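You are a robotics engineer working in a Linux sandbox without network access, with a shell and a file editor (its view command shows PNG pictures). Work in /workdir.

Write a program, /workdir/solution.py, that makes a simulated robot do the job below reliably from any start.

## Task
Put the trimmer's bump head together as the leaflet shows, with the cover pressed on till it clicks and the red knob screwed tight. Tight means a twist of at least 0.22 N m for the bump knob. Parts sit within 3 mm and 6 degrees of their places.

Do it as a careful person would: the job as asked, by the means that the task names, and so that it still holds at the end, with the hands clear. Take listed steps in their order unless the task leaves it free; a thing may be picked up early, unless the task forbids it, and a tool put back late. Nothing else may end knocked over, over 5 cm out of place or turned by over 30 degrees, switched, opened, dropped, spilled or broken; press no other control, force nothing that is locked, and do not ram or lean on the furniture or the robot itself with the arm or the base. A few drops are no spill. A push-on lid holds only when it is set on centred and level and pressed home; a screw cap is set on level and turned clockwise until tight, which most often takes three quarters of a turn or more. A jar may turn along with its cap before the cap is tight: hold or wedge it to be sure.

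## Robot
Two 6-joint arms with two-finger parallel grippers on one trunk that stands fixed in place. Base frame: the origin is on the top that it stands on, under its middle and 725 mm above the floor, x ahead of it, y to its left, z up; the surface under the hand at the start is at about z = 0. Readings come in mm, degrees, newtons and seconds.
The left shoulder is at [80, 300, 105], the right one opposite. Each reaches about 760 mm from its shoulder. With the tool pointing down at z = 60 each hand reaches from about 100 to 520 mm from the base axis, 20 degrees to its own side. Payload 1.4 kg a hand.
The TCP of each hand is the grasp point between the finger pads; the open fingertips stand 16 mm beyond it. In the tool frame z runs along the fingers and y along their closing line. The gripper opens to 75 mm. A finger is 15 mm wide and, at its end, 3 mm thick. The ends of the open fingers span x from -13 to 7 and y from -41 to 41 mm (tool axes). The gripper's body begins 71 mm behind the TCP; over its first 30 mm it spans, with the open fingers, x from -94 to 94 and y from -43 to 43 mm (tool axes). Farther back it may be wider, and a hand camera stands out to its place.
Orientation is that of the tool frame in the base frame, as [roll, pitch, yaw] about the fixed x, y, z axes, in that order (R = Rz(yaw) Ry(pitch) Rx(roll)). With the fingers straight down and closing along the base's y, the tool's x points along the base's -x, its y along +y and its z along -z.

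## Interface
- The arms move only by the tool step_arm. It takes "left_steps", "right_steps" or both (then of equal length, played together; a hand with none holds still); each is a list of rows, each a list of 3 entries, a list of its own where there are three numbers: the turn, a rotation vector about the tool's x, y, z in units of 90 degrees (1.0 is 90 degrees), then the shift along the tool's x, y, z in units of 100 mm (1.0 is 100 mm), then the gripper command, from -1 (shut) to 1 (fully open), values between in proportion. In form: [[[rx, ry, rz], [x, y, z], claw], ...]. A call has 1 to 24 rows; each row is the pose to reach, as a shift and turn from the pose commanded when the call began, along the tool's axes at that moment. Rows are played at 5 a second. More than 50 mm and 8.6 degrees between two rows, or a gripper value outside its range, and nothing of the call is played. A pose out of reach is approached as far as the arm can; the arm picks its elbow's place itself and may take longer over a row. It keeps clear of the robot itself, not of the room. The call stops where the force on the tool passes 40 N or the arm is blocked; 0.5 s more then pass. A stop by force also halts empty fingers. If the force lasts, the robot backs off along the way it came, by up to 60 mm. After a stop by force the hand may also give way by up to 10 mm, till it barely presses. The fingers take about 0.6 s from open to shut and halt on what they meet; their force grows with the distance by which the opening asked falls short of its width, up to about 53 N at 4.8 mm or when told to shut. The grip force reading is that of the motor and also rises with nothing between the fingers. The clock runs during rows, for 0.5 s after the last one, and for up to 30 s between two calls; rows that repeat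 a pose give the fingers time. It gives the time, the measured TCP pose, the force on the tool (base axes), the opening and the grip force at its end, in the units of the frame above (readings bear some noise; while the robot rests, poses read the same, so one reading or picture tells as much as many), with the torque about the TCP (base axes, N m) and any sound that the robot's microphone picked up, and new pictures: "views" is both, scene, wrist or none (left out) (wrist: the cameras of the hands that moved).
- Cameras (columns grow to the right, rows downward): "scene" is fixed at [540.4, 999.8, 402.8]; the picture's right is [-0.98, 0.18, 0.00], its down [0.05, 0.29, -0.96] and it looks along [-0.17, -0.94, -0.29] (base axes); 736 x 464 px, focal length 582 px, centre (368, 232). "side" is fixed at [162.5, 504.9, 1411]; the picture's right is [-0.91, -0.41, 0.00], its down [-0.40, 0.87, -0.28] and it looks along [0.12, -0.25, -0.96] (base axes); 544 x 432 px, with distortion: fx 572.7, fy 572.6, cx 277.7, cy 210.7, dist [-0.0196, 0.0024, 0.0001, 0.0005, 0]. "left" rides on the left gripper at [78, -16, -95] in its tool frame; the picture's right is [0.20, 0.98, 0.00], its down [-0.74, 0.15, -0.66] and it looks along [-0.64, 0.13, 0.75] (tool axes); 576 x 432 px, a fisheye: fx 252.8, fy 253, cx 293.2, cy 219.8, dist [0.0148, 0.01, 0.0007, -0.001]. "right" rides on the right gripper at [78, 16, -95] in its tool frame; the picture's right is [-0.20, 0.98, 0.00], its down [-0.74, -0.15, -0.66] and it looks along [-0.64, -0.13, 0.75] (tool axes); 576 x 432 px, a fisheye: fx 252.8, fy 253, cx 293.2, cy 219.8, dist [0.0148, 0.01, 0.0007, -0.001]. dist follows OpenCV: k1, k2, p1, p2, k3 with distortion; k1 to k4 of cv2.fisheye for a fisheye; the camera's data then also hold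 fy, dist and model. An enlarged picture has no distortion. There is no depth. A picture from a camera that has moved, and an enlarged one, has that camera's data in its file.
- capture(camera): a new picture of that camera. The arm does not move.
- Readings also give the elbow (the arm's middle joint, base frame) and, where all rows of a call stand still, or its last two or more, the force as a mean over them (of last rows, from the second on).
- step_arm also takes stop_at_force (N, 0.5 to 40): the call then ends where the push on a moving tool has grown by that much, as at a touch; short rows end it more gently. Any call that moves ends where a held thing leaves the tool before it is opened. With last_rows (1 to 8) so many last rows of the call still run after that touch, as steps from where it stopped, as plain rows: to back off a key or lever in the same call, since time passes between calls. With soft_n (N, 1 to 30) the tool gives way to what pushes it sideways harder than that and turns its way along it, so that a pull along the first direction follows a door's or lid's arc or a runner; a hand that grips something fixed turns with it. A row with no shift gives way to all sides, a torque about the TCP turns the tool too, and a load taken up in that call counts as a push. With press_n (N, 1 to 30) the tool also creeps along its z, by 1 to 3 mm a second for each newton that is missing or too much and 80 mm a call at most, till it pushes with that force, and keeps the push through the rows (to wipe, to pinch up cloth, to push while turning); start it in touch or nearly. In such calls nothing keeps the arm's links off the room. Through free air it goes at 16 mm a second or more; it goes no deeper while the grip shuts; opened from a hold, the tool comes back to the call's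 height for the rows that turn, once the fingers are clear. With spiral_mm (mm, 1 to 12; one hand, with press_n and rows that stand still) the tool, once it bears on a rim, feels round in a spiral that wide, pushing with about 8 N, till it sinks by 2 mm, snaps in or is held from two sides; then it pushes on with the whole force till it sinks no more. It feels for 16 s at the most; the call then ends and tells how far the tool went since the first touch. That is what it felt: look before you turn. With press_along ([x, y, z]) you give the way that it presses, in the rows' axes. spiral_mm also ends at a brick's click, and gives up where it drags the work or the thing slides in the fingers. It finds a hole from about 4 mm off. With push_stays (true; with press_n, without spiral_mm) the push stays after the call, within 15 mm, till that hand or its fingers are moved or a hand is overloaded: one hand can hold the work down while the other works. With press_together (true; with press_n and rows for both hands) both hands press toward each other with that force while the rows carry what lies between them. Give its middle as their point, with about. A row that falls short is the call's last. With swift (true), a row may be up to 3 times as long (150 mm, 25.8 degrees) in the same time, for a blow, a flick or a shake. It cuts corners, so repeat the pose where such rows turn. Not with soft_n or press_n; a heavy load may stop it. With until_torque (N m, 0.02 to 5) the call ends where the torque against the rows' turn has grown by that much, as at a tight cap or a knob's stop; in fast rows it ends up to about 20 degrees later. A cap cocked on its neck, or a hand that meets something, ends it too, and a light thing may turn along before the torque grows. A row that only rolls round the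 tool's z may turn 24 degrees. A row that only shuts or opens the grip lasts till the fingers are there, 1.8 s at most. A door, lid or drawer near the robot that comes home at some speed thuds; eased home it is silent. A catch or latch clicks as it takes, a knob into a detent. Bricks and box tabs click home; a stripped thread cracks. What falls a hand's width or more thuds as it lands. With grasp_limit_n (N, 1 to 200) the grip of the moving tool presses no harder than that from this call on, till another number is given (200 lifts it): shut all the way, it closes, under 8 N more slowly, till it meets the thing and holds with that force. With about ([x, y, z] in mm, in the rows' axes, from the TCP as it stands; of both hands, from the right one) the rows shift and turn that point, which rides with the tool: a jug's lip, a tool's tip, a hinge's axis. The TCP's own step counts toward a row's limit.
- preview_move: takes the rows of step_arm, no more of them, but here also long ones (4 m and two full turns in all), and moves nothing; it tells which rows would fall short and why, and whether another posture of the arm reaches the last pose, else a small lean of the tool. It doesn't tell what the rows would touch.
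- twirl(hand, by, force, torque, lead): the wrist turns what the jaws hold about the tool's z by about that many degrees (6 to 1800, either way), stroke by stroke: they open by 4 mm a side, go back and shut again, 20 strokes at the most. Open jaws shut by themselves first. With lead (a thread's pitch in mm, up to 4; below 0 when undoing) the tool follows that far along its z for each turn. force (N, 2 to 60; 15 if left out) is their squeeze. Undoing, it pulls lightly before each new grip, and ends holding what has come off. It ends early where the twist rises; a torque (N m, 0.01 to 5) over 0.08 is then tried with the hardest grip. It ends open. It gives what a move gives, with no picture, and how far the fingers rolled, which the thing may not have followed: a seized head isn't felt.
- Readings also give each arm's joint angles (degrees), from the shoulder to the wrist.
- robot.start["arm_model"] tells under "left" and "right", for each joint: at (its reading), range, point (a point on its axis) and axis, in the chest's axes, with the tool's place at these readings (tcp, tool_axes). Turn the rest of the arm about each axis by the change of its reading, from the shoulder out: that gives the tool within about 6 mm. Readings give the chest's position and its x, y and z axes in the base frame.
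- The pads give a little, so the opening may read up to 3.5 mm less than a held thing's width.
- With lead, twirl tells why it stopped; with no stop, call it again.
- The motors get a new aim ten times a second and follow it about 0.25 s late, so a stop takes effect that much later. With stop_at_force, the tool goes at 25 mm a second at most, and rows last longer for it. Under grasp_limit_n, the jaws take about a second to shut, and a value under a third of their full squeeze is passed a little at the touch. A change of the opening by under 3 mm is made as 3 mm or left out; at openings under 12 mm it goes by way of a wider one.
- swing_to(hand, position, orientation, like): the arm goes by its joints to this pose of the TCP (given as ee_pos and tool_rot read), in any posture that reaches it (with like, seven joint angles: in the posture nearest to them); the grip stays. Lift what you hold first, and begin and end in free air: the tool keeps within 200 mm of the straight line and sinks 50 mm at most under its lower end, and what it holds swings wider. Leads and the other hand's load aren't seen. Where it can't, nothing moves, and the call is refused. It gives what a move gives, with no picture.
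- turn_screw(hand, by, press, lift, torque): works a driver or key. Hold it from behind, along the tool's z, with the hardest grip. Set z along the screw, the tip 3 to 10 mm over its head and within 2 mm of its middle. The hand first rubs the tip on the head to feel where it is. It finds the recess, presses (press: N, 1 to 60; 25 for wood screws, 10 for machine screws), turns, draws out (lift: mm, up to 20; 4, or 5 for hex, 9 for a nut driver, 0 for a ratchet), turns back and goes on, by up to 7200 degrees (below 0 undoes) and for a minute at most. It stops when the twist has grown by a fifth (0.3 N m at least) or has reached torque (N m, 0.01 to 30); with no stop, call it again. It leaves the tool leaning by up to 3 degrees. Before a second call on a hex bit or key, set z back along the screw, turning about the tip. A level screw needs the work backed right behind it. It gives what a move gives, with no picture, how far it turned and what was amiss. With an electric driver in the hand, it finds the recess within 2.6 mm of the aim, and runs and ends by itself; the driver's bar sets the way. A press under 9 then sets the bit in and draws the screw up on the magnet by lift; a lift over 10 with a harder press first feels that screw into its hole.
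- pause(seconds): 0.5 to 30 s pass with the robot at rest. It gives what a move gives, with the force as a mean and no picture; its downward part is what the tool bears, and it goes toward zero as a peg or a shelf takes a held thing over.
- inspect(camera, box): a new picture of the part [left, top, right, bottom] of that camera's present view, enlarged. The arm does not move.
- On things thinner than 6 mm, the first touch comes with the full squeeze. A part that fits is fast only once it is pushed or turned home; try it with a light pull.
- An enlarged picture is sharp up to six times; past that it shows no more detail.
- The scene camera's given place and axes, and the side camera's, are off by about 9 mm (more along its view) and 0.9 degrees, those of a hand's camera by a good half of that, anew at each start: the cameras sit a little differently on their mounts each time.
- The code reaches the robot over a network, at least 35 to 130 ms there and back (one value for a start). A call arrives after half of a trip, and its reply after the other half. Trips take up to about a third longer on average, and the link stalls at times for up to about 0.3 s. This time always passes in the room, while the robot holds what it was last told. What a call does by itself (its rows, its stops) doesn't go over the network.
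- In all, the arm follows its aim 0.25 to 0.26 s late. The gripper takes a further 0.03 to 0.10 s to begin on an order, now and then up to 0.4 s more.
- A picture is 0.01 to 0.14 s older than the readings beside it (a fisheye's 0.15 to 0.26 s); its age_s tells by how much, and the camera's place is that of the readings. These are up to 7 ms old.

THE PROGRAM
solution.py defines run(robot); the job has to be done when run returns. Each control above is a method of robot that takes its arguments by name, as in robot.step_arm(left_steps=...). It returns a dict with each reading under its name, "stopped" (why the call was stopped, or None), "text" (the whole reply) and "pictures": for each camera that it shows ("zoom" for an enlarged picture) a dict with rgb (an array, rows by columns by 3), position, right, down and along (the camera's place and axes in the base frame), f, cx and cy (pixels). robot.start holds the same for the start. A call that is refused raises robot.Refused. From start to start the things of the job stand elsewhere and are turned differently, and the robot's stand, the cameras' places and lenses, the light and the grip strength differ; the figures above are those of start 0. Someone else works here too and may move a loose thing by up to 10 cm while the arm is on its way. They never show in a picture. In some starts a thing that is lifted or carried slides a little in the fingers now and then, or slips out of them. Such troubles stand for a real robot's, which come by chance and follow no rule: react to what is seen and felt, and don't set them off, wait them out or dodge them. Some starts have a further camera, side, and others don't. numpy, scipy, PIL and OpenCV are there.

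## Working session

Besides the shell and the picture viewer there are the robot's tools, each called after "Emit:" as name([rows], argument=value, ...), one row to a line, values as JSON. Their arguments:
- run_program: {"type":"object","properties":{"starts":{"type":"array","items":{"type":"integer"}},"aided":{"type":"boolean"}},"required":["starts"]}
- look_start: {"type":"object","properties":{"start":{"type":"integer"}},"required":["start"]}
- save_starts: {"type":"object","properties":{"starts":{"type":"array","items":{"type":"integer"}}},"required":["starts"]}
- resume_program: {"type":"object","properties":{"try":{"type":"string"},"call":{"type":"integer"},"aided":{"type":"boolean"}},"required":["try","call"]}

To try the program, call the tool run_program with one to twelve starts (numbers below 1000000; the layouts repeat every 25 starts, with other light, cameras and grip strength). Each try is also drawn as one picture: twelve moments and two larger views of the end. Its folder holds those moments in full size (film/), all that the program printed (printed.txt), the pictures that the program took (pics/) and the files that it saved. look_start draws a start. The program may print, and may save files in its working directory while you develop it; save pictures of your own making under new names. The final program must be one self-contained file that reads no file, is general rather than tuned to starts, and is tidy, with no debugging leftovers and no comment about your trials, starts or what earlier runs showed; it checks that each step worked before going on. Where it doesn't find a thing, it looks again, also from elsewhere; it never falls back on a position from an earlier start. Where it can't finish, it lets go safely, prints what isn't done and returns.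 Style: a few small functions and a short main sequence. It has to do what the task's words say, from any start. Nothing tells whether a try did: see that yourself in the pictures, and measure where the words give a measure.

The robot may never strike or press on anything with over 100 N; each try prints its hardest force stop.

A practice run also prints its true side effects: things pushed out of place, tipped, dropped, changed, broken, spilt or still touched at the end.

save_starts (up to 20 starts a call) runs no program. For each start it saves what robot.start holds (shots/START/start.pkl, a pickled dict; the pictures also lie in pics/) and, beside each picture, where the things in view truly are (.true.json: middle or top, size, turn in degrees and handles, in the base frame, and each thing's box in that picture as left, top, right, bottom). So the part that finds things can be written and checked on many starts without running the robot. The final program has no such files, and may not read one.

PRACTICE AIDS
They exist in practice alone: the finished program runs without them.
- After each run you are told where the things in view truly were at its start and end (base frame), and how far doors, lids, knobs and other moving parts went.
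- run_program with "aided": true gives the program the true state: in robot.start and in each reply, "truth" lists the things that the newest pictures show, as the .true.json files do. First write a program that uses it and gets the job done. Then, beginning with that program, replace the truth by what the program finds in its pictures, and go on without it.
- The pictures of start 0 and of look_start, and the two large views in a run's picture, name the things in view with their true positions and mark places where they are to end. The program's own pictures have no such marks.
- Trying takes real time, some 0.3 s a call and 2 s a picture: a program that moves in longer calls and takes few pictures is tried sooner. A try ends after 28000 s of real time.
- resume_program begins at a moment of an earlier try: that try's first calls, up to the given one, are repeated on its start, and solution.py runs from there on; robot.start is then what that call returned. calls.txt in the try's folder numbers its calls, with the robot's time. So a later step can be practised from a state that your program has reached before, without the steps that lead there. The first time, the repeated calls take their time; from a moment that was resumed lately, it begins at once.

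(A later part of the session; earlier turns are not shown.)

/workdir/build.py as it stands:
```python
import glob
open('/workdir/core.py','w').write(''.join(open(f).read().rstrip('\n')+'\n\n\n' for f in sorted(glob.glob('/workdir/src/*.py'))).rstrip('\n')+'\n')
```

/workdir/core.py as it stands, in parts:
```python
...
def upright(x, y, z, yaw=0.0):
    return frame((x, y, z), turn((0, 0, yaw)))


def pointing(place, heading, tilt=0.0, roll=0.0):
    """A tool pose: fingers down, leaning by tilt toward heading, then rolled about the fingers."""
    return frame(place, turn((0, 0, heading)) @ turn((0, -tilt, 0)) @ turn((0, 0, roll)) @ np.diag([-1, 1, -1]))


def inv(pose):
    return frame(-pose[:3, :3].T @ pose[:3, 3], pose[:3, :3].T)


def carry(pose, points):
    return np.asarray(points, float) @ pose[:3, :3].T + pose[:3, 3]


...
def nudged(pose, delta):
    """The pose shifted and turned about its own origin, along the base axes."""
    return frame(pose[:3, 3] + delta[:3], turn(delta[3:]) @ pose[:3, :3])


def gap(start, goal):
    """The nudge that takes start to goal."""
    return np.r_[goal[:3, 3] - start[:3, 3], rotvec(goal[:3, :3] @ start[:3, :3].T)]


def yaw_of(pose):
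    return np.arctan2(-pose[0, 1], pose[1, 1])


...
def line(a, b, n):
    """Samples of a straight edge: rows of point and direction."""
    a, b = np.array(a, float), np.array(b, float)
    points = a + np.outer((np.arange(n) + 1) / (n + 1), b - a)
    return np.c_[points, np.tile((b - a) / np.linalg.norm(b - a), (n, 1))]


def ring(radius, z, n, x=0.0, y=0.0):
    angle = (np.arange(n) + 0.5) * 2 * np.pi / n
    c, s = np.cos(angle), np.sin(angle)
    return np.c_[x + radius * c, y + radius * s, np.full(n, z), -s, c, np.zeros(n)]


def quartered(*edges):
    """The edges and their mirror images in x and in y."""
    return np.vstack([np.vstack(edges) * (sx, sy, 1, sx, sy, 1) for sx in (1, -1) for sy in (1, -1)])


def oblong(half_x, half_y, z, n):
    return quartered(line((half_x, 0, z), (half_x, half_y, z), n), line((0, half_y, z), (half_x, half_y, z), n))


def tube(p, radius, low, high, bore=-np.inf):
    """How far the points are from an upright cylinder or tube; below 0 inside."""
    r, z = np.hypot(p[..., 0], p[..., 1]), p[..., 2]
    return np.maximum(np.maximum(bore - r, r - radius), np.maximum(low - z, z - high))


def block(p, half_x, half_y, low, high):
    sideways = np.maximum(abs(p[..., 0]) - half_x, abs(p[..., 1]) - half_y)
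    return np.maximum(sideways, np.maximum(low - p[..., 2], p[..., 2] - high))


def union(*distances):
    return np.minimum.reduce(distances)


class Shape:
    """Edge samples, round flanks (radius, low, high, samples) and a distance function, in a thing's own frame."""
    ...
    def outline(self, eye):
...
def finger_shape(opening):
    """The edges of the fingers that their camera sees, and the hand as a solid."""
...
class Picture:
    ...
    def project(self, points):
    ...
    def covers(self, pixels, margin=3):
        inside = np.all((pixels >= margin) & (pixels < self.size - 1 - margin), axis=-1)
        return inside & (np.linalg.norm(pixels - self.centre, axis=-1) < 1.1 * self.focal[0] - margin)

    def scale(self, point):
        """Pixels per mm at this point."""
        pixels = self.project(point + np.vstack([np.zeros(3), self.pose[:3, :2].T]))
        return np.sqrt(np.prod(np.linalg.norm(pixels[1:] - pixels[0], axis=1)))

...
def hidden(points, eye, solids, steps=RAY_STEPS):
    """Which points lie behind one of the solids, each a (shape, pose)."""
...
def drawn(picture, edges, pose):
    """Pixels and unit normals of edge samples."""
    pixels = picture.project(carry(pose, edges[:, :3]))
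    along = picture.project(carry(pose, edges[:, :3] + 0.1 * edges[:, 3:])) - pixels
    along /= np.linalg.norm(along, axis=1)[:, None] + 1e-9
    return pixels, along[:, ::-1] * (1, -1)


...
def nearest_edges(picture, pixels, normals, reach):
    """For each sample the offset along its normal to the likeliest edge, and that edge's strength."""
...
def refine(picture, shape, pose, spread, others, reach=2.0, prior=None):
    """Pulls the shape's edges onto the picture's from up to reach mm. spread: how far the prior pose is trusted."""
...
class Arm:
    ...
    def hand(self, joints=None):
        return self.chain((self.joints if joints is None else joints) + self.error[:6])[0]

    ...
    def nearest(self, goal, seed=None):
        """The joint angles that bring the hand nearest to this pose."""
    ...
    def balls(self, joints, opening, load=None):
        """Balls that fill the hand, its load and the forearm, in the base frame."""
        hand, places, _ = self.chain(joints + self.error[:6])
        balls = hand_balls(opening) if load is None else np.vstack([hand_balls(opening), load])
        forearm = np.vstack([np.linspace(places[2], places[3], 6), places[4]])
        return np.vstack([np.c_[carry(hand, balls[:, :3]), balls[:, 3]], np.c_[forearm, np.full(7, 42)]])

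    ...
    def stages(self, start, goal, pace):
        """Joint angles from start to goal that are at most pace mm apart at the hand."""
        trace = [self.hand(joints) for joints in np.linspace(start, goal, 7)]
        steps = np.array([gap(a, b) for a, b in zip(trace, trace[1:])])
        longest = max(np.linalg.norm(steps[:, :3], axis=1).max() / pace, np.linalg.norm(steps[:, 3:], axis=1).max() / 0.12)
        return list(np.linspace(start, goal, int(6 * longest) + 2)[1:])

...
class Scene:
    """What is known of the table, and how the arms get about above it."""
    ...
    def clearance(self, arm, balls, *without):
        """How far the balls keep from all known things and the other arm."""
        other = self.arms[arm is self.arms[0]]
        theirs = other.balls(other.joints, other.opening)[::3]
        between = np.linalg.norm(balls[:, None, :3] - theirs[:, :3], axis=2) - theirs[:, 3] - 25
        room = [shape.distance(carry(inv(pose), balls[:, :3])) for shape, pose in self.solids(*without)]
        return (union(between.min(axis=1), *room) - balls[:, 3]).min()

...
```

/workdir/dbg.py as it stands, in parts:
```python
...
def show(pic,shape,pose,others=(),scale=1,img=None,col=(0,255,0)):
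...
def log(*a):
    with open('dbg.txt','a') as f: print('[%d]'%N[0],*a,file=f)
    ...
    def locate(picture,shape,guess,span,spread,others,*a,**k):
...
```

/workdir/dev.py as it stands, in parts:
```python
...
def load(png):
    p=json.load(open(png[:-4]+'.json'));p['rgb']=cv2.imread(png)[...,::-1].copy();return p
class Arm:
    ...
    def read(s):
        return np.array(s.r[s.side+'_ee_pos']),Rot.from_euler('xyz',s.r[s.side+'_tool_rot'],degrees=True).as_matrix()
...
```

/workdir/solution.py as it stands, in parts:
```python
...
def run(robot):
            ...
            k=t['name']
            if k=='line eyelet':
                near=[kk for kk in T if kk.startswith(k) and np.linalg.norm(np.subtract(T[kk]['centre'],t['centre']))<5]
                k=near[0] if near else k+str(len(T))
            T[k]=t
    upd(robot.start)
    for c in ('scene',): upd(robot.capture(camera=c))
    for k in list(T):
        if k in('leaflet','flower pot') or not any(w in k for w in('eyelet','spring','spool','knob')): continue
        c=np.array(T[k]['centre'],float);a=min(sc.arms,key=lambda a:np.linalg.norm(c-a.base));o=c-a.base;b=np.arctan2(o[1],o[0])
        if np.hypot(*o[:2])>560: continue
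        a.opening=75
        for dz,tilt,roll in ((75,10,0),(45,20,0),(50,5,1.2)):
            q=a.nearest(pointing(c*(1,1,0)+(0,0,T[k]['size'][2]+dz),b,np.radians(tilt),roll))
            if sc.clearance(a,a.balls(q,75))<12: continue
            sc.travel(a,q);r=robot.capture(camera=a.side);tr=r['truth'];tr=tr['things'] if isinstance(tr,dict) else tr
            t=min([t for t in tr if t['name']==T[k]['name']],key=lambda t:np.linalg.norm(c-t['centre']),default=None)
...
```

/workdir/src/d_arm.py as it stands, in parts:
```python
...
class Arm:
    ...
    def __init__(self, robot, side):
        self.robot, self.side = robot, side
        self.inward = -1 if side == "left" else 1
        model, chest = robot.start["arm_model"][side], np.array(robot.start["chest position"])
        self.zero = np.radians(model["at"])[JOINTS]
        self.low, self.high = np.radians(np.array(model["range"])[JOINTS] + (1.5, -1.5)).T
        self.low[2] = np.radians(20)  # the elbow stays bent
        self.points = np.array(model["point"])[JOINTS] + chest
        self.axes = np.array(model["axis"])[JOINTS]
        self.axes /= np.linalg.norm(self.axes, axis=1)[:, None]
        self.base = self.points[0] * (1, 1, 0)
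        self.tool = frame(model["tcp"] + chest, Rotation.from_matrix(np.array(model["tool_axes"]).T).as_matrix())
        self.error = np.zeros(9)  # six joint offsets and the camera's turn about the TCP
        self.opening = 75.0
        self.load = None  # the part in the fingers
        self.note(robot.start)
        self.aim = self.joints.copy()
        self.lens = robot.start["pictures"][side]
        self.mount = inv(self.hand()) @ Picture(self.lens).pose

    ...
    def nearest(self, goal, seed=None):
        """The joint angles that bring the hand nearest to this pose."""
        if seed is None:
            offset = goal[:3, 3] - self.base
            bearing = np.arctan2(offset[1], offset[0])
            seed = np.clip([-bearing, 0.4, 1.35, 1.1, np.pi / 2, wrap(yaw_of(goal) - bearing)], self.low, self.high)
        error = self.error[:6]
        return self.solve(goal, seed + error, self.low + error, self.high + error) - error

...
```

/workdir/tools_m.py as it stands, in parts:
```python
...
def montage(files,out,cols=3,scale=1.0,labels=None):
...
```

Emit:
run_program(starts=[3,12,13], aided=true)

```text
start 3: the program ran to its end; ended at 162 s after 97 calls; force stops 0; side effects: none; picture: runs/012_start3/film.png
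truly, at the start (base frame, mm): line eyelet middle [365.0, 331.0, 8.0], turned -159.0 degrees; line eyelet middle [470.0, 57.0, 8.0], turned 125.0 degrees; coil spring middle [327.0, 164.0, 12.0], turned 154.0 degrees; line spool middle [506.0, 161.0, 24.0], turned 148.0 degrees; spool cover middle [188.0, -42.0, 11.0], turned -34.0 degrees; bump knob middle [425.0, -5.0, 13.0], turned 172.0 degrees; flower pot middle [346.0, -445.0, 37.0], turned -135.0 degrees; flower pot middle [233.0, -516.0, 60.0], turned -135.0 degrees; leaflet middle [581.0, -104.0, 133.0], turned -130.0 degrees
truly, at the end (base frame, mm): line eyelet middle [365.0, 331.0, 8.0], turned -159.0 degrees; line eyelet middle [470.0, 57.0, 8.0], turned 125.0 degrees; coil spring middle [327.0, 164.0, 12.0], turned 154.0 degrees; line spool middle [506.0, 161.0, 24.0], turned 148.0 degrees; spool cover middle [146.0, -37.0, 11.0], turned -58.0 degrees; bump knob middle [425.0, -5.0, 13.0], turned 172.0 degrees; flower pot middle [346.0, -445.0, 37.0], turned -135.0 degrees; flower pot middle [233.0, -516.0, 60.0], turned -135.0 degrees; leaflet middle [581.0, -104.0, 133.0], turned -130.0 degrees
[367.5  86.2   0. ] [ 576.3 -119.9   -1.4] [array([1.8, 0.6, 0.4, 0.8, 1.8, 0.2, 0.1, 0.3, 0.1]), array([-1.3, -0.1,  2. ,  1.3, -0.6, -2. ,  0. ,  0.2,  0.4])] 11
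14 240.1984624862671

start 12: the program crashed; ended at 142 s after 95 calls; force stops 1, the hardest at 40 N; side effects: none; picture: runs/012_start12/film.png
truly, at the start (base frame, mm): line eyelet middle [473.0, 376.0, 8.0], turned 137.0 degrees; line eyelet middle [375.0, 104.0, 8.0], turned 163.0 degrees; coil spring middle [468.0, 159.0, 12.0], turned -112.0 degrees; line spool middle [368.0, 218.0, 24.0], turned 53.0 degrees; spool cover middle [300.0, -62.0, 11.0], turned -41.0 degrees; bump knob middle [188.0, -94.0, 13.0], turned 96.0 degrees; flower pot middle [240.0, -410.0, 37.0], turned -135.0 degrees; flower pot middle [127.0, -481.0, 60.0], turned -135.0 degrees; leaflet middle [516.0, -89.0, 133.0], turned -136.0 degrees
truly, at the end (base frame, mm): line eyelet middle [473.0, 376.0, 8.0], turned 137.0 degrees; line eyelet middle [375.0, 104.0, 8.0], turned 163.0 degrees; coil spring middle [468.0, 159.0, 12.0], turned -112.0 degrees; line spool middle [368.0, 218.0, 24.0], turned 53.0 degrees; spool cover middle [300.0, -62.0, 11.0], turned -41.0 degrees; bump knob middle [188.0, -94.0, 13.0], turned 96.0 degrees; flower pot middle [240.0, -410.0, 37.0], turned -135.0 degrees; leaflet middle [516.0, -89.0, 133.0], turned -136.0 degrees; flower pot middle [127.0, -481.0, 60.0], turned -135.0 degrees
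[268.  131.9   0. ] [518.6 -81.7   1.6] [array([-0.1,  0. ,  0.9,  0.1,  0.7, -2.5,  0.1, -0.4,  0.1]), array([-0. ,  0.5,  0.4,  0.8,  0.7,  7. ,  0.3, -0.1,  0.3])] 11
Traceback (most recent call last):
  File "solution.py", line 28, in run
    sc.travel(a,q);r=robot.capture(camera=a.side);tr=r['truth'];tr=tr['things'] if isinstance(tr,dict) else tr
    ~~~~~~~~~^^^^^
  File "/workdir/core.py", line 595, in travel
    raise Failed("the arm's way is blocked")
core.Failed: the arm's way is blocked

start 13: the program crashed; ended at 125 s after 82 calls; force stops 0; side effects: none; picture: runs/012_start13/film.png
truly, at the start (base frame, mm): line eyelet middle [366.0, 86.0, 8.0], turned 128.0 degrees; line eyelet middle [330.0, 72.0, 8.0], turned 88.0 degrees; coil spring middle [233.0, 46.0, 12.0], turned 142.0 degrees; line spool middle [194.0, -168.0, 24.0], turned -102.0 degrees; spool cover middle [527.0, -275.0, 11.0], turned 117.0 degrees; bump knob middle [307.0, -252.0, 13.0], turned 23.0 degrees; leaflet middle [524.0, 166.0, 133.0], turned -58.0 degrees; twine ball middle [212.0, 537.0, 34.0], turned -45.0 degrees
truly, at the end (base frame, mm): line eyelet middle [366.0, 86.0, 8.0], turned 128.0 degrees; line eyelet middle [330.0, 72.0, 8.0], turned 88.0 degrees; coil spring middle [233.0, 46.0, 12.0], turned 142.0 degrees; line spool middle [194.0, -168.0, 24.0], turned -102.0 degrees; spool cover middle [527.0, -275.0, 11.0], turned 117.0 degrees; bump knob middle [307.0, -252.0, 13.0], turned 23.0 degrees; twine ball middle [212.0, 537.0, 34.0], turned -45.0 degrees; leaflet middle [524.0, 166.0, 133.0], turned -58.0 degrees
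[325.6 -43.5   0. ] [517.8 169.   -1.5] [array([-0.9,  0.8,  0.9,  3.1,  1.2, -0.7, -0. , -0.1,  0.1]), array([ 1.6,  0. ,  0.5, -0.3,  0.2, -4.9, -0.1,  0.3, -0. ])] 11
Traceback (most recent call last):
  File "solution.py", line 28, in run
    sc.travel(a,q);r=robot.capture(camera=a.side);tr=r['truth'];tr=tr['things'] if isinstance(tr,dict) else tr
    ~~~~~~~~~^^^^^
  File "/workdir/core.py", line 595, in travel
    raise Failed("the arm's way is blocked")
core.Failed: the arm's way is blocked
```

```bash
cd /workdir && tail -32 runs/012_start12/dbg.txt; tail -4 runs/012_start12/calls.txt; tail -3 runs/012_start13/dbg.txt; tail -3 runs/012_start13/calls.txt
```

```text
[1] fit fingers 0.59 [  1.6   2.6 -12.4] moved [  1.6   2.6 -12.4] [ 0.4  0.1 -0.2]
[2] fit fingers 0.64 [-3.6  6.3 -4.3] moved [-3.6  6.3 -4.3] [-0.1 -0.   0.1]
[3] fit housing 0.56 [275.2 124.1   5.1] moved [-0.5  0.3  0.7] [-0.2 -0.   0.1]
[4] fit housing 0.58 [266.5 126.8   0.8] moved [-8.8 -2.5  0.8] [-1.   0.4 -0.3]
[5] fit housing 0.57 [272.6 130.3   2.4] moved [ 4.3 -0.5  2.4] [-0.4 -0.2  0.4]
[6] fit housing 0.54 [267.4 131.7  -0.4] moved [-1.9  0.9 -0.4] [ 0.2  0.1 -0.4]
[7] fit housing 0.55 [269.  129.8   0.3] moved [ 0.1 -1.4  0.3] [-0.2 -0.1 -0.3]
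[8] fit housing 0.54 [268.1 129.8  -0.9] moved [-0.6 -1.3 -0.9] [-0.1  0.1  0.4]
[9] fit housing 0.55 [247.9 144.8   8. ] moved [-20.9  14.2   8. ] [ 0.4 -2.2  7. ]
[10] fit housing 0.57 [295.1 122.8  -1.8] moved [ 23.6 -11.1  -1.8] [-0.2 -2.9 -2.3]
[11] fit housing 0.57 [268.4 128.8   2.7] moved [ 0.7 -1.5  2.7] [0.3 0.2 0.2]
[12] fit housing 0.58 [270.8 132.7   3.3] moved [2.6 1.3 3.3] [ 0.8 -0.  -0.9]
[13] fit housing 0.49 [266.1 134.4   1. ] moved [-2.   2.3  1. ] [ 0.  -0.1  0.2]
[14] fit leaflet 0.28 [518.6 -81.7   1.6] moved [4.6 2.4 1.6] [-0.  -0.1  1.9]
[14] play right {} stopped in row 16 (right hand): the force on the tool passed its limit at 40 N (the readings are from after the stop); the commanded pose is now the measured one [] at [ 175.5 -102.2   29.8] F [-0.3, -1.2, 2.1] [-0.1, -0.01, 0.05] w 74.9 t 142.5
92 138.7 s step_arm
93 138.8 s capture
94 138.8 s inspect
95 142.5 s step_arm
[14] fit housing 0.55 [324.6 -41.7   0.4] moved [-0.9  1.3  0.4] [0.2 0.2 0. ]
[15] fit leaflet 0.29 [517.8 169.   -1.5] moved [ 2.2 -5.5 -1.5] [-0.  0.  1.]
[15] play right {} None [('right hand out of reach, approached as far as the arm can', "row 12 (row 12: the arm would meet the robot's body; short by 5.0 mm and 7.0 degrees)")] at [ 128.1 -185.3   62.3] F [1.4, 0.5, 0.8] [0.0, 0.01, 0.04] w 75.1 t 125.2
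80 122.1 s capture
81 122.2 s inspect
82 125.2 s step_arm
```

View /workdir/runs/012_start12/film.png

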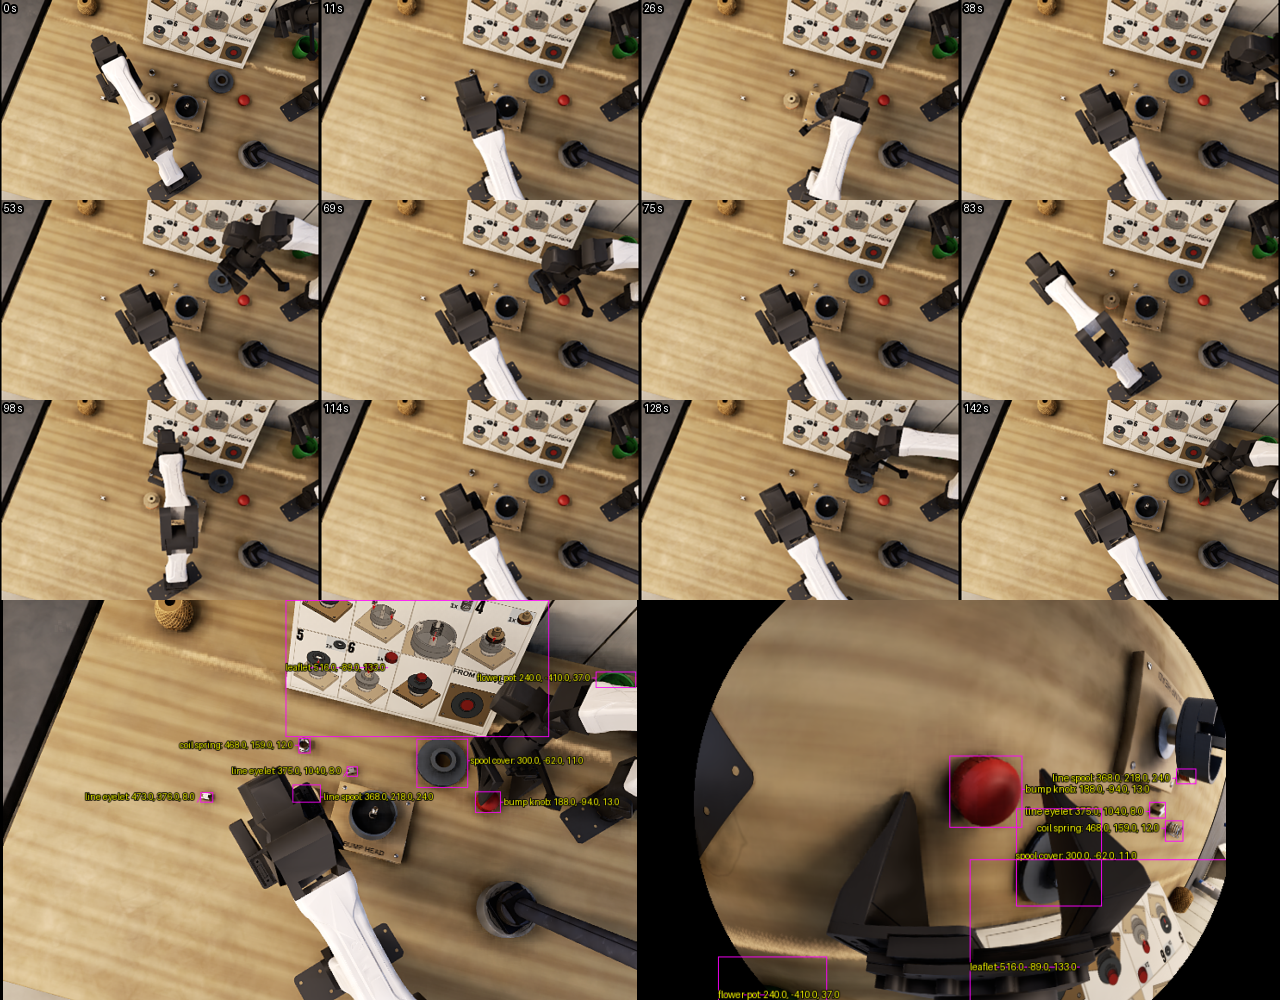

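```bash
cd /workdir && cat > t14.py <<'E'
from core import *
import pickle
np.set_printoptions(precision=1,suppress=True,linewidth=150)
for n,c,h in ((12,(188,-94,0),26),(13,(194,-168,0),47)):
    class R: start=pickle.load(open(f'shots/{n}/start.pkl','rb'))
    sc=Scene(R);a=sc.arms[1];c=np.array(c,float);o=c-a.base;b=np.arctan2(o[1],o[0])
    Q=[a.nearest(pointing(c+(0,0,h+dz),b,np.radians(tilt),roll)) for dz,tilt,roll in ((75,10,0),(45,20,0),(50,5,1.2))]
    for q in Q: print(np.degrees(q),a.hand(q)[:3,3],sc.clearance(a,a.balls(q,75)))
    for q in a.stages(Q[1],Q[2],30): print('  ',a.hand(q)[:3,3],end='')
    print()
E
python3 t14.py; ls runs/012_start12/pics | tail -4; cat runs/012_start12/pics/$(ls runs/012_start12/pics | grep right.json | tail -1)
```

```text
[ 58.2  -5.9 114.7  61.2  90.   -0. ] [188. -94. 101.] 87.05849362997543
[ 58.2 -14.4 129.3  45.1  90.   -0. ] [188. -94.  71.] 86.14098246492958
[  5.7  28.6 173.5  12.1   3.5 116.5] [ 143.6 -122.5   39.2] 108.05215556198894
   [182.9 -95.   60. ]   [177.6 -96.   49.8]   [172.1 -97.   40.6]   [166.6 -97.9  32.2]   [161.  -98.7  24.8]   [155.5 -99.3  18.2]   [150.  -99.9  12.5]   [ 144.8 -100.2    7.6]   [ 139.8 -100.4    3.6]   [ 135.1 -100.4    0.5]   [ 130.8 -100.3   -2. ]   [ 126.9 -100.1   -3.7]   [123.5 -99.8  -4.7]   [120.5 -99.4  -5.1]   [118.1 -99.1  -5. ]   [116.2 -98.7  -4.3]   [114.8 -98.3  -3.1]   [114.  -98.1  -1.5]   [113.8 -98.    0.4]   [114.  -98.1   2.6]   [114.8 -98.4   5.1]   [116.  -99.    7.8]   [117.7 -99.8  10.7]   [ 119.7 -100.9   13.7]   [ 122.1 -102.4   16.8]   [ 124.7 -104.2   20. ]   [ 127.6 -106.4   23.2]   [ 130.7 -108.9   26.4]   [ 133.9 -111.8   29.6]   [ 137.1 -115.    32.8]   [ 140.4 -118.6   36. ]   [ 143.6 -122.5   39.2]
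[ 44.6 -18.2 119.5  68.6  90.   -0. ] [ 194. -168.  122.] 133.39673360916794
[ 44.6 -28.2 133.1  55.2  90.   -0. ] [ 194. -168.   92.] 132.64052337605483
[-20.5  17.2 169.8  86.5   3.5 116.5] [ 195.7 -171.    89.8] 163.00772791468353
   [ 186.3 -170.8   83.9]   [ 178.3 -173.4   76.7]   [ 170.1 -175.5   70.5]   [ 161.9 -177.3   65.2]   [ 153.7 -178.5   60.8]   [ 145.6 -179.3   57.4]   [ 137.7 -179.6   54.8]   [ 130.2 -179.4   53.1]   [ 123.  -178.6   52.2]   [ 116.4 -177.4   52. ]   [ 110.3 -175.8   52.5]   [ 104.9 -173.7   53.6]   [ 100.2 -171.2   55.3]   [  96.3 -168.4   57.5]   [  93.3 -165.4   60.1]   [  91.1 -162.2   63. ]   [  89.7 -158.9   66.2]   [  89.3 -155.6   69.5]   [  89.7 -152.2   73. ]   [  91.  -149.    76.5]   [  93.1 -146.    80. ]   [  95.9 -143.2   83.4]   [  99.5 -140.8   86.7]   [ 103.8 -138.7   89.7]   [ 108.7 -137.    92.5]   [ 114.1 -135.8   94.9]   [ 119.9 -135.1   97.1]   [ 126.1 -134.9   98.9]   [ 132.5 -135.3  100.2]   [ 139.1 -136.2  101.2]   [ 145.7 -137.6  101.8]   [ 152.3 -139.6  101.9]   [ 158.9 -142.1  101.6]   [ 165.2 -145.1  101. ]   [ 171.3 -148.6   99.9]   [ 177.1 -152.4   98.5]   [ 182.4 -156.6   96.8]   [ 187.3 -161.2   94.7]   [ 191.8 -166.    92.4]   [ 195.7 -171.    89.8]
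112_right.json
112_right.png
113_zoom.json
113_zoom.png
{"position": [131.6, -179.4, 135.5], "right": [-0.8069, 0.5891, 0.0433], "down": [0.3038, 0.3509, 0.8858], "along": [0.5065, 0.7279, -0.4622], "f": 252.8, "cx": 293.2, "cy": 219.8, "fy": 253.0, "dist": [0.0148, 0.01, 0.0007, -0.001], "model": "fisheye", "age_s": 0.214}
```

```bash
cd /workdir && sed -i 's/np.pi \/ 2, wrap(yaw_of(goal) - bearing)\]/np.pi \/ 2, wrap(bearing - yaw_of(goal))]/' src/d_arm.py && python3 - <<'E'
s=open('/workdir/src/d_arm.py').read()
s=s.replace("""        self.low[2] = np.radians(20)  # the elbow stays bent
""","""        self.low[2], self.low[4], self.high[4] = np.radians([20, 35, 145])  # elbow bent, wrist untwisted
""")
open('/workdir/src/d_arm.py','w').write(s)
E
python3 build.py && python3 t14.py | cut -c1-200 && sed -i "s/('eyelet','spring','spool','knob')/('eyelet','spring','spool','knob')/" solution.py
```

```text
[ 58.2  -5.9 114.7  61.2  90.   -0. ] [188. -94. 101.] 87.05849362997543
[ 58.2 -14.4 129.3  45.1  90.   -0. ] [188. -94.  71.] 86.14098246492958
[ 67.7  -5.7 121.1  59.7  90.8 -59.2] [188. -94.  76.] 52.6799473393271
   [187.5 -96.1  70.9]   [187.3 -97.8  70.9]   [187.3 -99.2  71.2]   [ 187.4 -100.1   71.5]   [ 187.6 -100.5   72.1]   [ 187.9 -100.6   72.7]   [ 188.1 -100.1   73.3]   [188.3 -99.2  74. ]   [188.4 -9
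[ 44.6 -18.2 119.5  68.6  90.   -0. ] [ 194. -168.  122.] 133.39673360916794
[ 44.6 -28.2 133.1  55.2  90.   -0. ] [ 194. -168.   92.] 132.64052337605483
[ 56.8 -18.6 126.3  67.4  91.1 -56.6] [ 194. -168.   97.] 99.06427875947344
   [ 193.  -169.9   91.9]   [ 192.3 -171.4   92. ]   [ 192.  -172.7   92.2]   [ 191.8 -173.6   92.6]   [ 191.9 -174.1   93.1]   [ 192.2 -174.1   93.7]   [ 192.5 -173.8   94.3]   [ 193. -173.   95.]   
```

Emit:
run_program(starts=[12,13], aided=true)

```text
start 12: the program ran to its end; ended at 145 s after 100 calls; force stops 0; side effects: none; picture: runs/013_start12/film.png
truly, at the start (base frame, mm): line eyelet middle [473.0, 376.0, 8.0], turned 137.0 degrees; line eyelet middle [375.0, 104.0, 8.0], turned 163.0 degrees; coil spring middle [468.0, 159.0, 12.0], turned -112.0 degrees; line spool middle [368.0, 218.0, 24.0], turned 53.0 degrees; spool cover middle [300.0, -62.0, 11.0], turned -41.0 degrees; bump knob middle [188.0, -94.0, 13.0], turned 96.0 degrees; flower pot middle [240.0, -410.0, 37.0], turned -135.0 degrees; flower pot middle [127.0, -481.0, 60.0], turned -135.0 degrees; leaflet middle [516.0, -89.0, 133.0], turned -136.0 degrees
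truly, at the end (base frame, mm): line eyelet middle [473.0, 376.0, 8.0], turned 137.0 degrees; line eyelet middle [375.0, 104.0, 8.0], turned 163.0 degrees; coil spring middle [468.0, 159.0, 12.0], turned -112.0 degrees; line spool middle [368.0, 218.0, 24.0], turned 53.0 degrees; spool cover middle [300.0, -62.0, 11.0], turned -41.0 degrees; bump knob middle [188.0, -94.0, 13.0], turned 96.0 degrees; flower pot middle [240.0, -410.0, 37.0], turned -135.0 degrees; flower pot middle [127.0, -481.0, 60.0], turned -135.0 degrees; leaflet middle [516.0, -89.0, 133.0], turned -136.0 degrees
[268.3 131.9   0. ] [515.1 -83.   -2.9] [array([-0.2,  0. ,  0.8,  0.1,  0.8, -2.2,  0.2, -0.2,  0.2]), array([-0.2,  0.3,  0.6,  0.8,  0.5,  6.8,  0.4, -0.2,  0. ])] 10
17 210.7421772480011

start 13: the program ran to its end; ended at 144 s after 103 calls; force stops 0; side effects: none; picture: runs/013_start13/film.png
truly, at the start (base frame, mm): line eyelet middle [366.0, 86.0, 8.0], turned 128.0 degrees; line eyelet middle [330.0, 72.0, 8.0], turned 88.0 degrees; coil spring middle [233.0, 46.0, 12.0], turned 142.0 degrees; line spool middle [194.0, -168.0, 24.0], turned -102.0 degrees; spool cover middle [527.0, -275.0, 11.0], turned 117.0 degrees; bump knob middle [307.0, -252.0, 13.0], turned 23.0 degrees; leaflet middle [524.0, 166.0, 133.0], turned -58.0 degrees; twine ball middle [212.0, 537.0, 34.0], turned -45.0 degrees
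truly, at the end (base frame, mm): line eyelet middle [366.0, 86.0, 8.0], turned 128.0 degrees; line eyelet middle [330.0, 72.0, 8.0], turned 88.0 degrees; coil spring middle [233.0, 46.0, 12.0], turned 142.0 degrees; line spool middle [194.0, -168.0, 24.0], turned -102.0 degrees; spool cover middle [527.0, -275.0, 11.0], turned 117.0 degrees; bump knob middle [307.0, -252.0, 13.0], turned 23.0 degrees; twine ball middle [212.0, 537.0, 34.0], turned -45.0 degrees; leaflet middle [524.0, 166.0, 133.0], turned -58.0 degrees
[326.3 -41.7   0. ] [517.1 183.7  -1.8] [array([-1.5,  0.5,  1.2,  3. ,  0.9, -1.2, -0.1,  0.2,  0. ]), array([ 2.1,  0.6,  0. , -0.1,  0.5, -4.4, -0.4,  0.2, -0.1])] 11
18 209.5279893875122
```

```bash
cd /workdir && cat > t15.py <<'E'
from dbg import *
from tools_m import montage
A=[]
for f in ('012_start3','013_start12','013_start13'): A+=pickle.load(open(f'runs/{f}/log.pkl','rb'))
pickle.dump(A,open('tmp/parts.pkl','wb'))
E=[p for t,p in A if 'eyelet' in t['name']][::2][:8]+[p for t,p in A if 'spring' in t['name']][:8:2]
montage([np.ascontiguousarray(p.rgb[100:476,100:476,::-1]) for p in E],'tmp/m.png',4,1.1)
E
python3 t15.py
```

```text
(no output)
```

View /workdir/tmp/m.png

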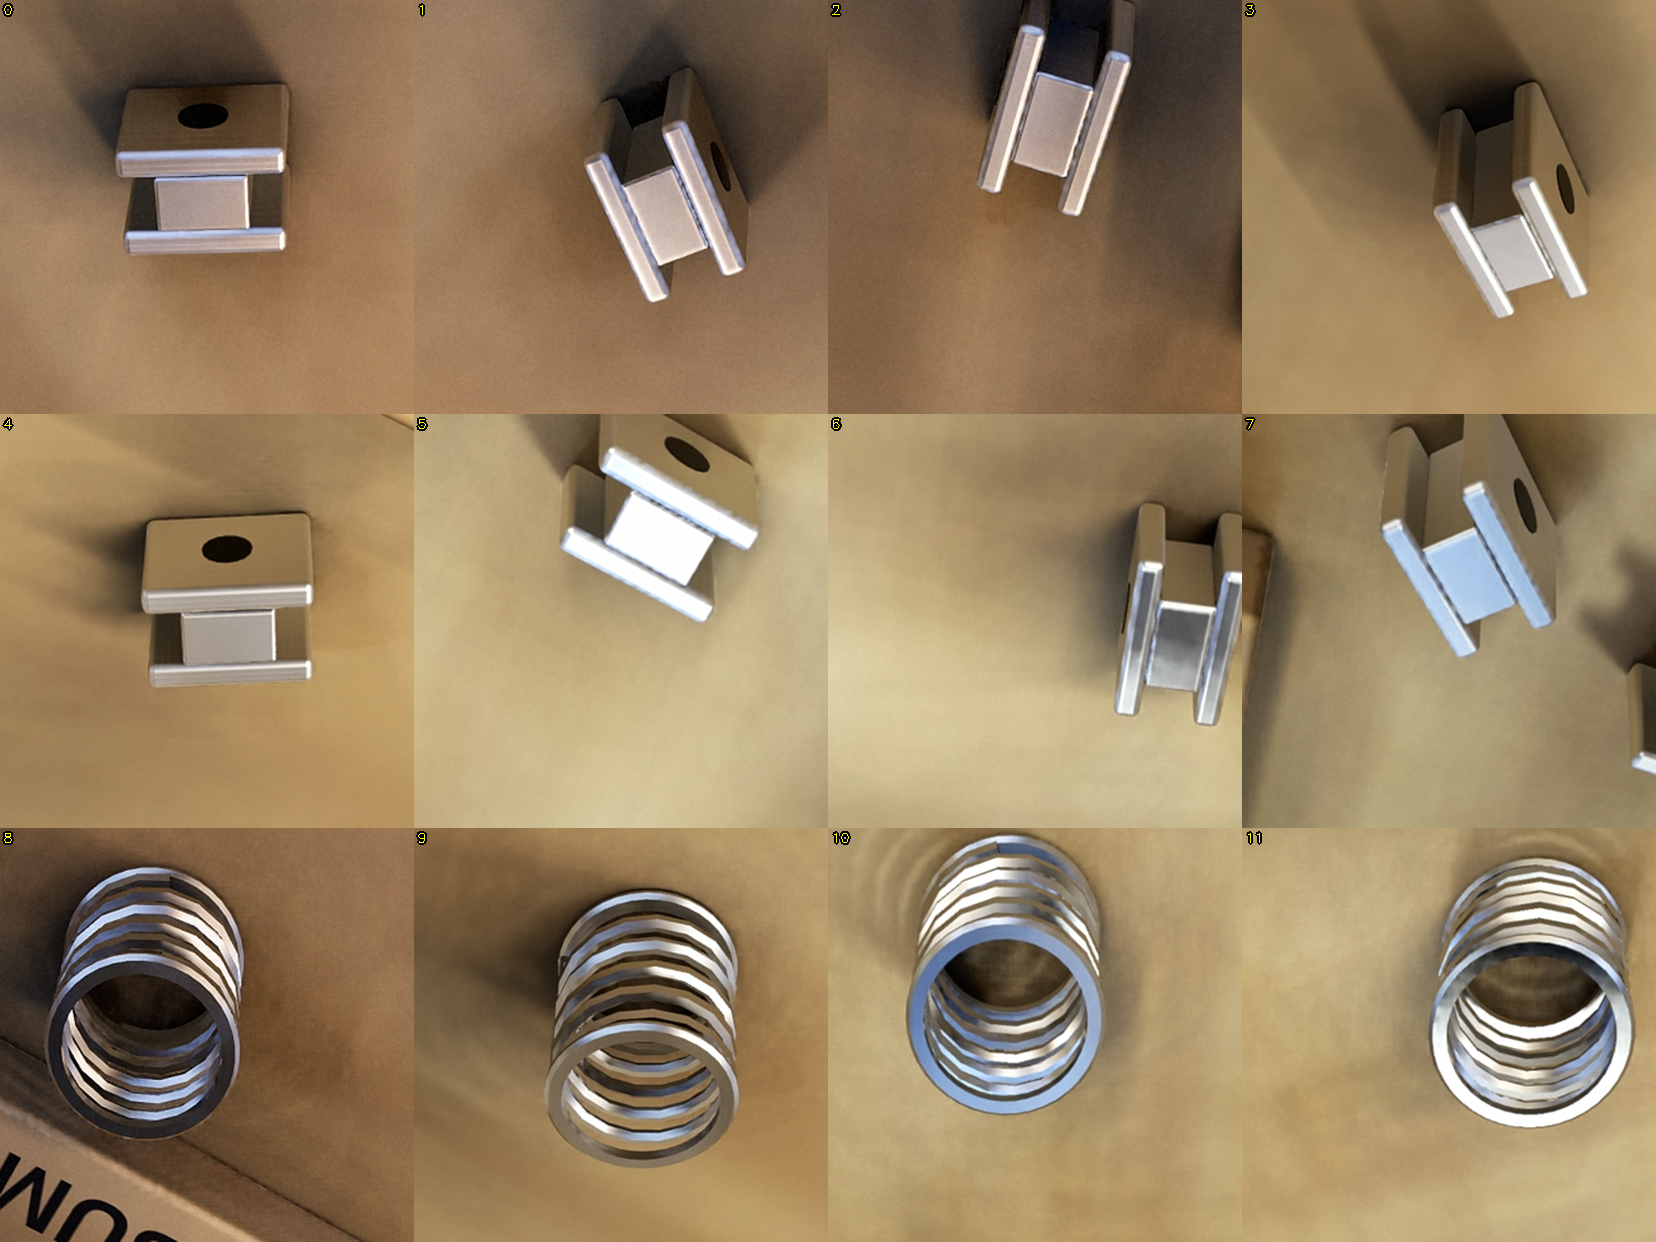

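```bash
cd /workdir && cat > t16.py <<'E'
from dbg import *
from tools_m import montage
import sys
A=pickle.load(open('tmp/parts.pkl','rb'))
def G(d): return type('G',(),d)
def eyelet(d):
    g=G(d);hole=ring(g.hr,0,12)[:,[2,0,1,5,3,4]]+(6,0,g.hz,0,0,0)
    e=[quartered(*[line((x,0,z),(x,g.y,z),5) for x in (g.xi,g.xo) for z in (g.z,)],line((g.xo,0,g.z0),(g.xo,g.y,g.z0),5),*[line((x,g.y,0),(x,g.y,16),8) for x in (g.xi,g.xo)],
       line((g.xi,g.y2,g.z),(g.xo,g.y2,g.z),2),line((g.xi,g.y2,g.z0),(g.xo,g.y2,g.z0),2),line((0,g.cy,g.cz),(3.5,g.cy,g.cz),3),line((0,g.cy,0),(3.5,g.cy,0),2)),hole,hole*(-1,1,1,-1,1,1)]
    return Shape(e,[],lambda p:union(np.maximum(block(p,5.7,8.7,0,15.7),3.8-abs(p[...,0])),block(p,4,4.8,0,15.7)))
def spring(d):
    g=G(d)
    return Shape([ring(g.ro,g.z,40),ring(g.ri,g.zi,32),ring(g.rb,g.z0,40)],[(g.rf,1,23,10)],lambda p:tube(p,10.6,0,23.2,9.2))
def spool(d):
    g=G(d)
    return Shape([ring(g.r,g.zf,48),ring(g.r,g.z0,48),ring(g.rh,g.z,32),oblong(g.s,g.s,g.z,3),ring(g.rh,g.zh,16)],[(g.rh,g.zf,g.z,6),(g.r,0,g.zf,3)],lambda p:union(tube(p,30.5,0,g.zf-.3),tube(p,g.rh-.2,0,g.z-.3)))
def knob(d):
    g=G(d)
    return Shape([ring(g.r,g.z,48),ring(g.rb,g.z0,48)],[(g.rb,0,g.z,8)],lambda p:union(tube(p,20.2,0,g.z-.3),np.maximum(np.linalg.norm(p-(0,0,-4),axis=-1)-29.7,tube(p,20,0,26))))
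def cover(d):
    g=G(d)
    return Shape([ring(g.r,g.zd,64),ring(g.r,g.z0,64),ring(g.rb,g.z,40),ring(g.rh,g.z,32),ring(g.rb,g.zd,20)],[(g.rb,g.zd,g.z,3)],lambda p:union(tube(p,48.7,0,g.zd-.3,g.rh+.2),tube(p,g.rb-.3,0,g.z-.3,g.rh+.2)))
def fitdims(build,dims,items,free,spread,iters=4,reach=0.5):
    dims=dict(dims);spread=np.array(spread)
    for it in range(iters):
        sh=build(dims);obs=[];rc=reach*(2 if it==0 else 1)
        for k,(pic,pose,oth,prior) in enumerate(items):
            pose=refine(pic,sh,pose,spread,oth,reach*2,prior).pose;items[k]=(pic,pose,oth,prior)
            al=sh.outline(carry(inv(pose),pic.pose[:3,3]));keep=pic.covers(pic.project(carry(pose,al[:,:3])))&~hidden(carry(pose,al[:,:3]),pic.pose[:3,3],[(sh,pose)]+oth)
            e=al[keep];px_,n=drawn(pic,e,pose);s=pic.scale(carry(pose,e[:,:3].mean(0)))
            o,st=nearest_edges(pic,px_,n,max(1,rc*s));obs.append((keep,px_+o[:,None]*n,n,st,s))
        def res(x):
            d=dict(dims);d.update(zip(free,x[:len(free)]));sh=build(d);r=[(x[:len(free)]-[dims[k] for k in free])*0.03]
            for k,((pic,pose,oth,prior),(keep,tp,n,st,s)) in enumerate(zip(items,obs)):
                dl=x[len(free)+6*k:][:6];P=nudged(pose,dl);e=sh.outline(carry(inv(P),pic.pose[:3,3]))[keep]
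                r+=[((pic.project(carry(P,e[:,:3]))-tp)*n).sum(1)*st/max(s**.5*2,1),gap(prior,P)/spread*0.1]
            return np.concatenate(r)
        x=least_squares(res,np.r_[[dims[k] for k in free],np.zeros(6*len(items))],loss='cauchy',f_scale=0.12*reach*2,x_scale=np.r_[np.ones(len(free)),np.tile([1,1,1,.01,.01,.01],len(items))],max_nfev=10).x
        dims.update(zip(free,x[:len(free)]))
        for k,(pic,pose,oth,prior) in enumerate(items): items[k]=(pic,nudged(pose,x[len(free)+6*k:][:6]),oth,prior)
    print({k:round(float(v),2) for k,v in dims.items()})
    return dims
M=dict(eyelet=(eyelet,dict(hr=2.75,hz=8,xi=3.6,xo=5.85,y=8.85,y2=8.85,z=15.85,z0=.15,cy=5,cz=16),['hr','hz','xi','xo','y2','cy','cz','z0','z']),
 spring=(spring,dict(ro=10.9,ri=9,z=23.5,zi=23.5,rb=10.9,z0=.5,rf=10.9),['ri','z','zi','rb','z0','rf']),
 spool=(spool,dict(r=31,zf=23,z0=0,rh=14,z=47,s=5.5,zh=23),['zf','rh','z','s','zh']),
 knob=(knob,dict(r=20.5,z=18,rb=20.8,z0=0),['r','z']))
if __name__=='__main__':
  ims=[]
  for k in sys.argv[1:]:
    build,d,free=M[k];sh=build(d);items=[]
    for t,p in A:
        if t['name'].split()[1]!=k: continue
        oth=[(finger_shape(p.hand[0]),p.hand[1])];P=upright(*t['centre'][:2],0,np.radians(t['yaw']))
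        f=locate(p,sh,P,20,[10,10,3,.01,.01,.1],oth,(-.05,0,.05) if k in('eyelet','spool') else (0,),(-3,0,3),.5)
        if f.score>.25: items.append((p,f.pose,oth,upright(*f.pose[:2,3],0,yaw_of(f.pose))))
        print('%.2f'%f.score,end=' ')
    items=items[:12];print();d=fitdims(build,d,items,free,[10,10,3,.008,.008,.1],reach=.3 if k=='eyelet' else .5);sh=build(d)
    print('z',np.array([i[1][2,3] for i in items]),np.array([refine(p,sh,P,[10,10,3,.01,.01,.1],o,.5).score*100 for p,P,o,_ in items]))
    ims+=[show(p,sh,P,o)[40:-40,40:-40] for p,P,o,_ in items[:3]]
  montage(ims,'tmp/m.png',3,1 if len(ims)<7 else .8)
E
time python3 t16.py eyelet spring spool knob
```

```text
0.38 0.46 0.37 0.47 0.39 0.32 0.38 0.37 0.47 0.35 0.37 0.40 0.43 0.31 0.36 0.40 
{'hr': 2.71, 'hz': 7.14, 'xi': 3.42, 'xo': 5.42, 'y': 8.85, 'y2': 8.77, 'z': 14.76, 'z0': -0.77, 'cy': 4.93, 'cz': 15.1}
z [-1.2 -2.1 -3.8 -0.4 -4.  -3.4 -3.2 -2.7  0.9 -3.1 -1.8 -1.4] [57.5 48.  43.2 57.4 48.2 49.6 46.5 55.1 55.3 44.3 51.6 55.6]
0.44 0.38 0.36 0.48 0.39 0.46 0.40 
{'ro': 10.9, 'ri': 9.35, 'z': 23.41, 'zi': 23.37, 'rb': 11.39, 'z0': 0.61, 'rf': 11.03}
z [ 0.8 -0.6 -3.2 -1.8  1.   0.9  0.4] [67.  60.9 39.2 72.8 63.8 66.3 65.9]
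0.36 0.05 0.34 0.32 0.32 0.31 0.28 0.26 0.24 
{'r': 31.0, 'zf': 20.89, 'z0': 0.0, 'rh': 14.49, 'z': 44.62, 's': 5.21, 'zh': 21.29}
z [4.6 1.2 3.8 1.9 2.3 6.1 5.2] [49.2 41.8 49.5 45.  41.8 45.8 41.6]
0.41 0.09 0.40 0.40 0.47 0.44 0.32 0.40 
{'r': 20.73, 'z': 16.39, 'rb': 20.8, 'z0': 0.0}
z [4.4 2.7 3.  3.9 0.5 1.5 1.1] [42.8 48.4 46.7 43.2 44.3 48.9 46. ]
real	0m32.124s
user	0m40.550s
sys	0m2.670s
```

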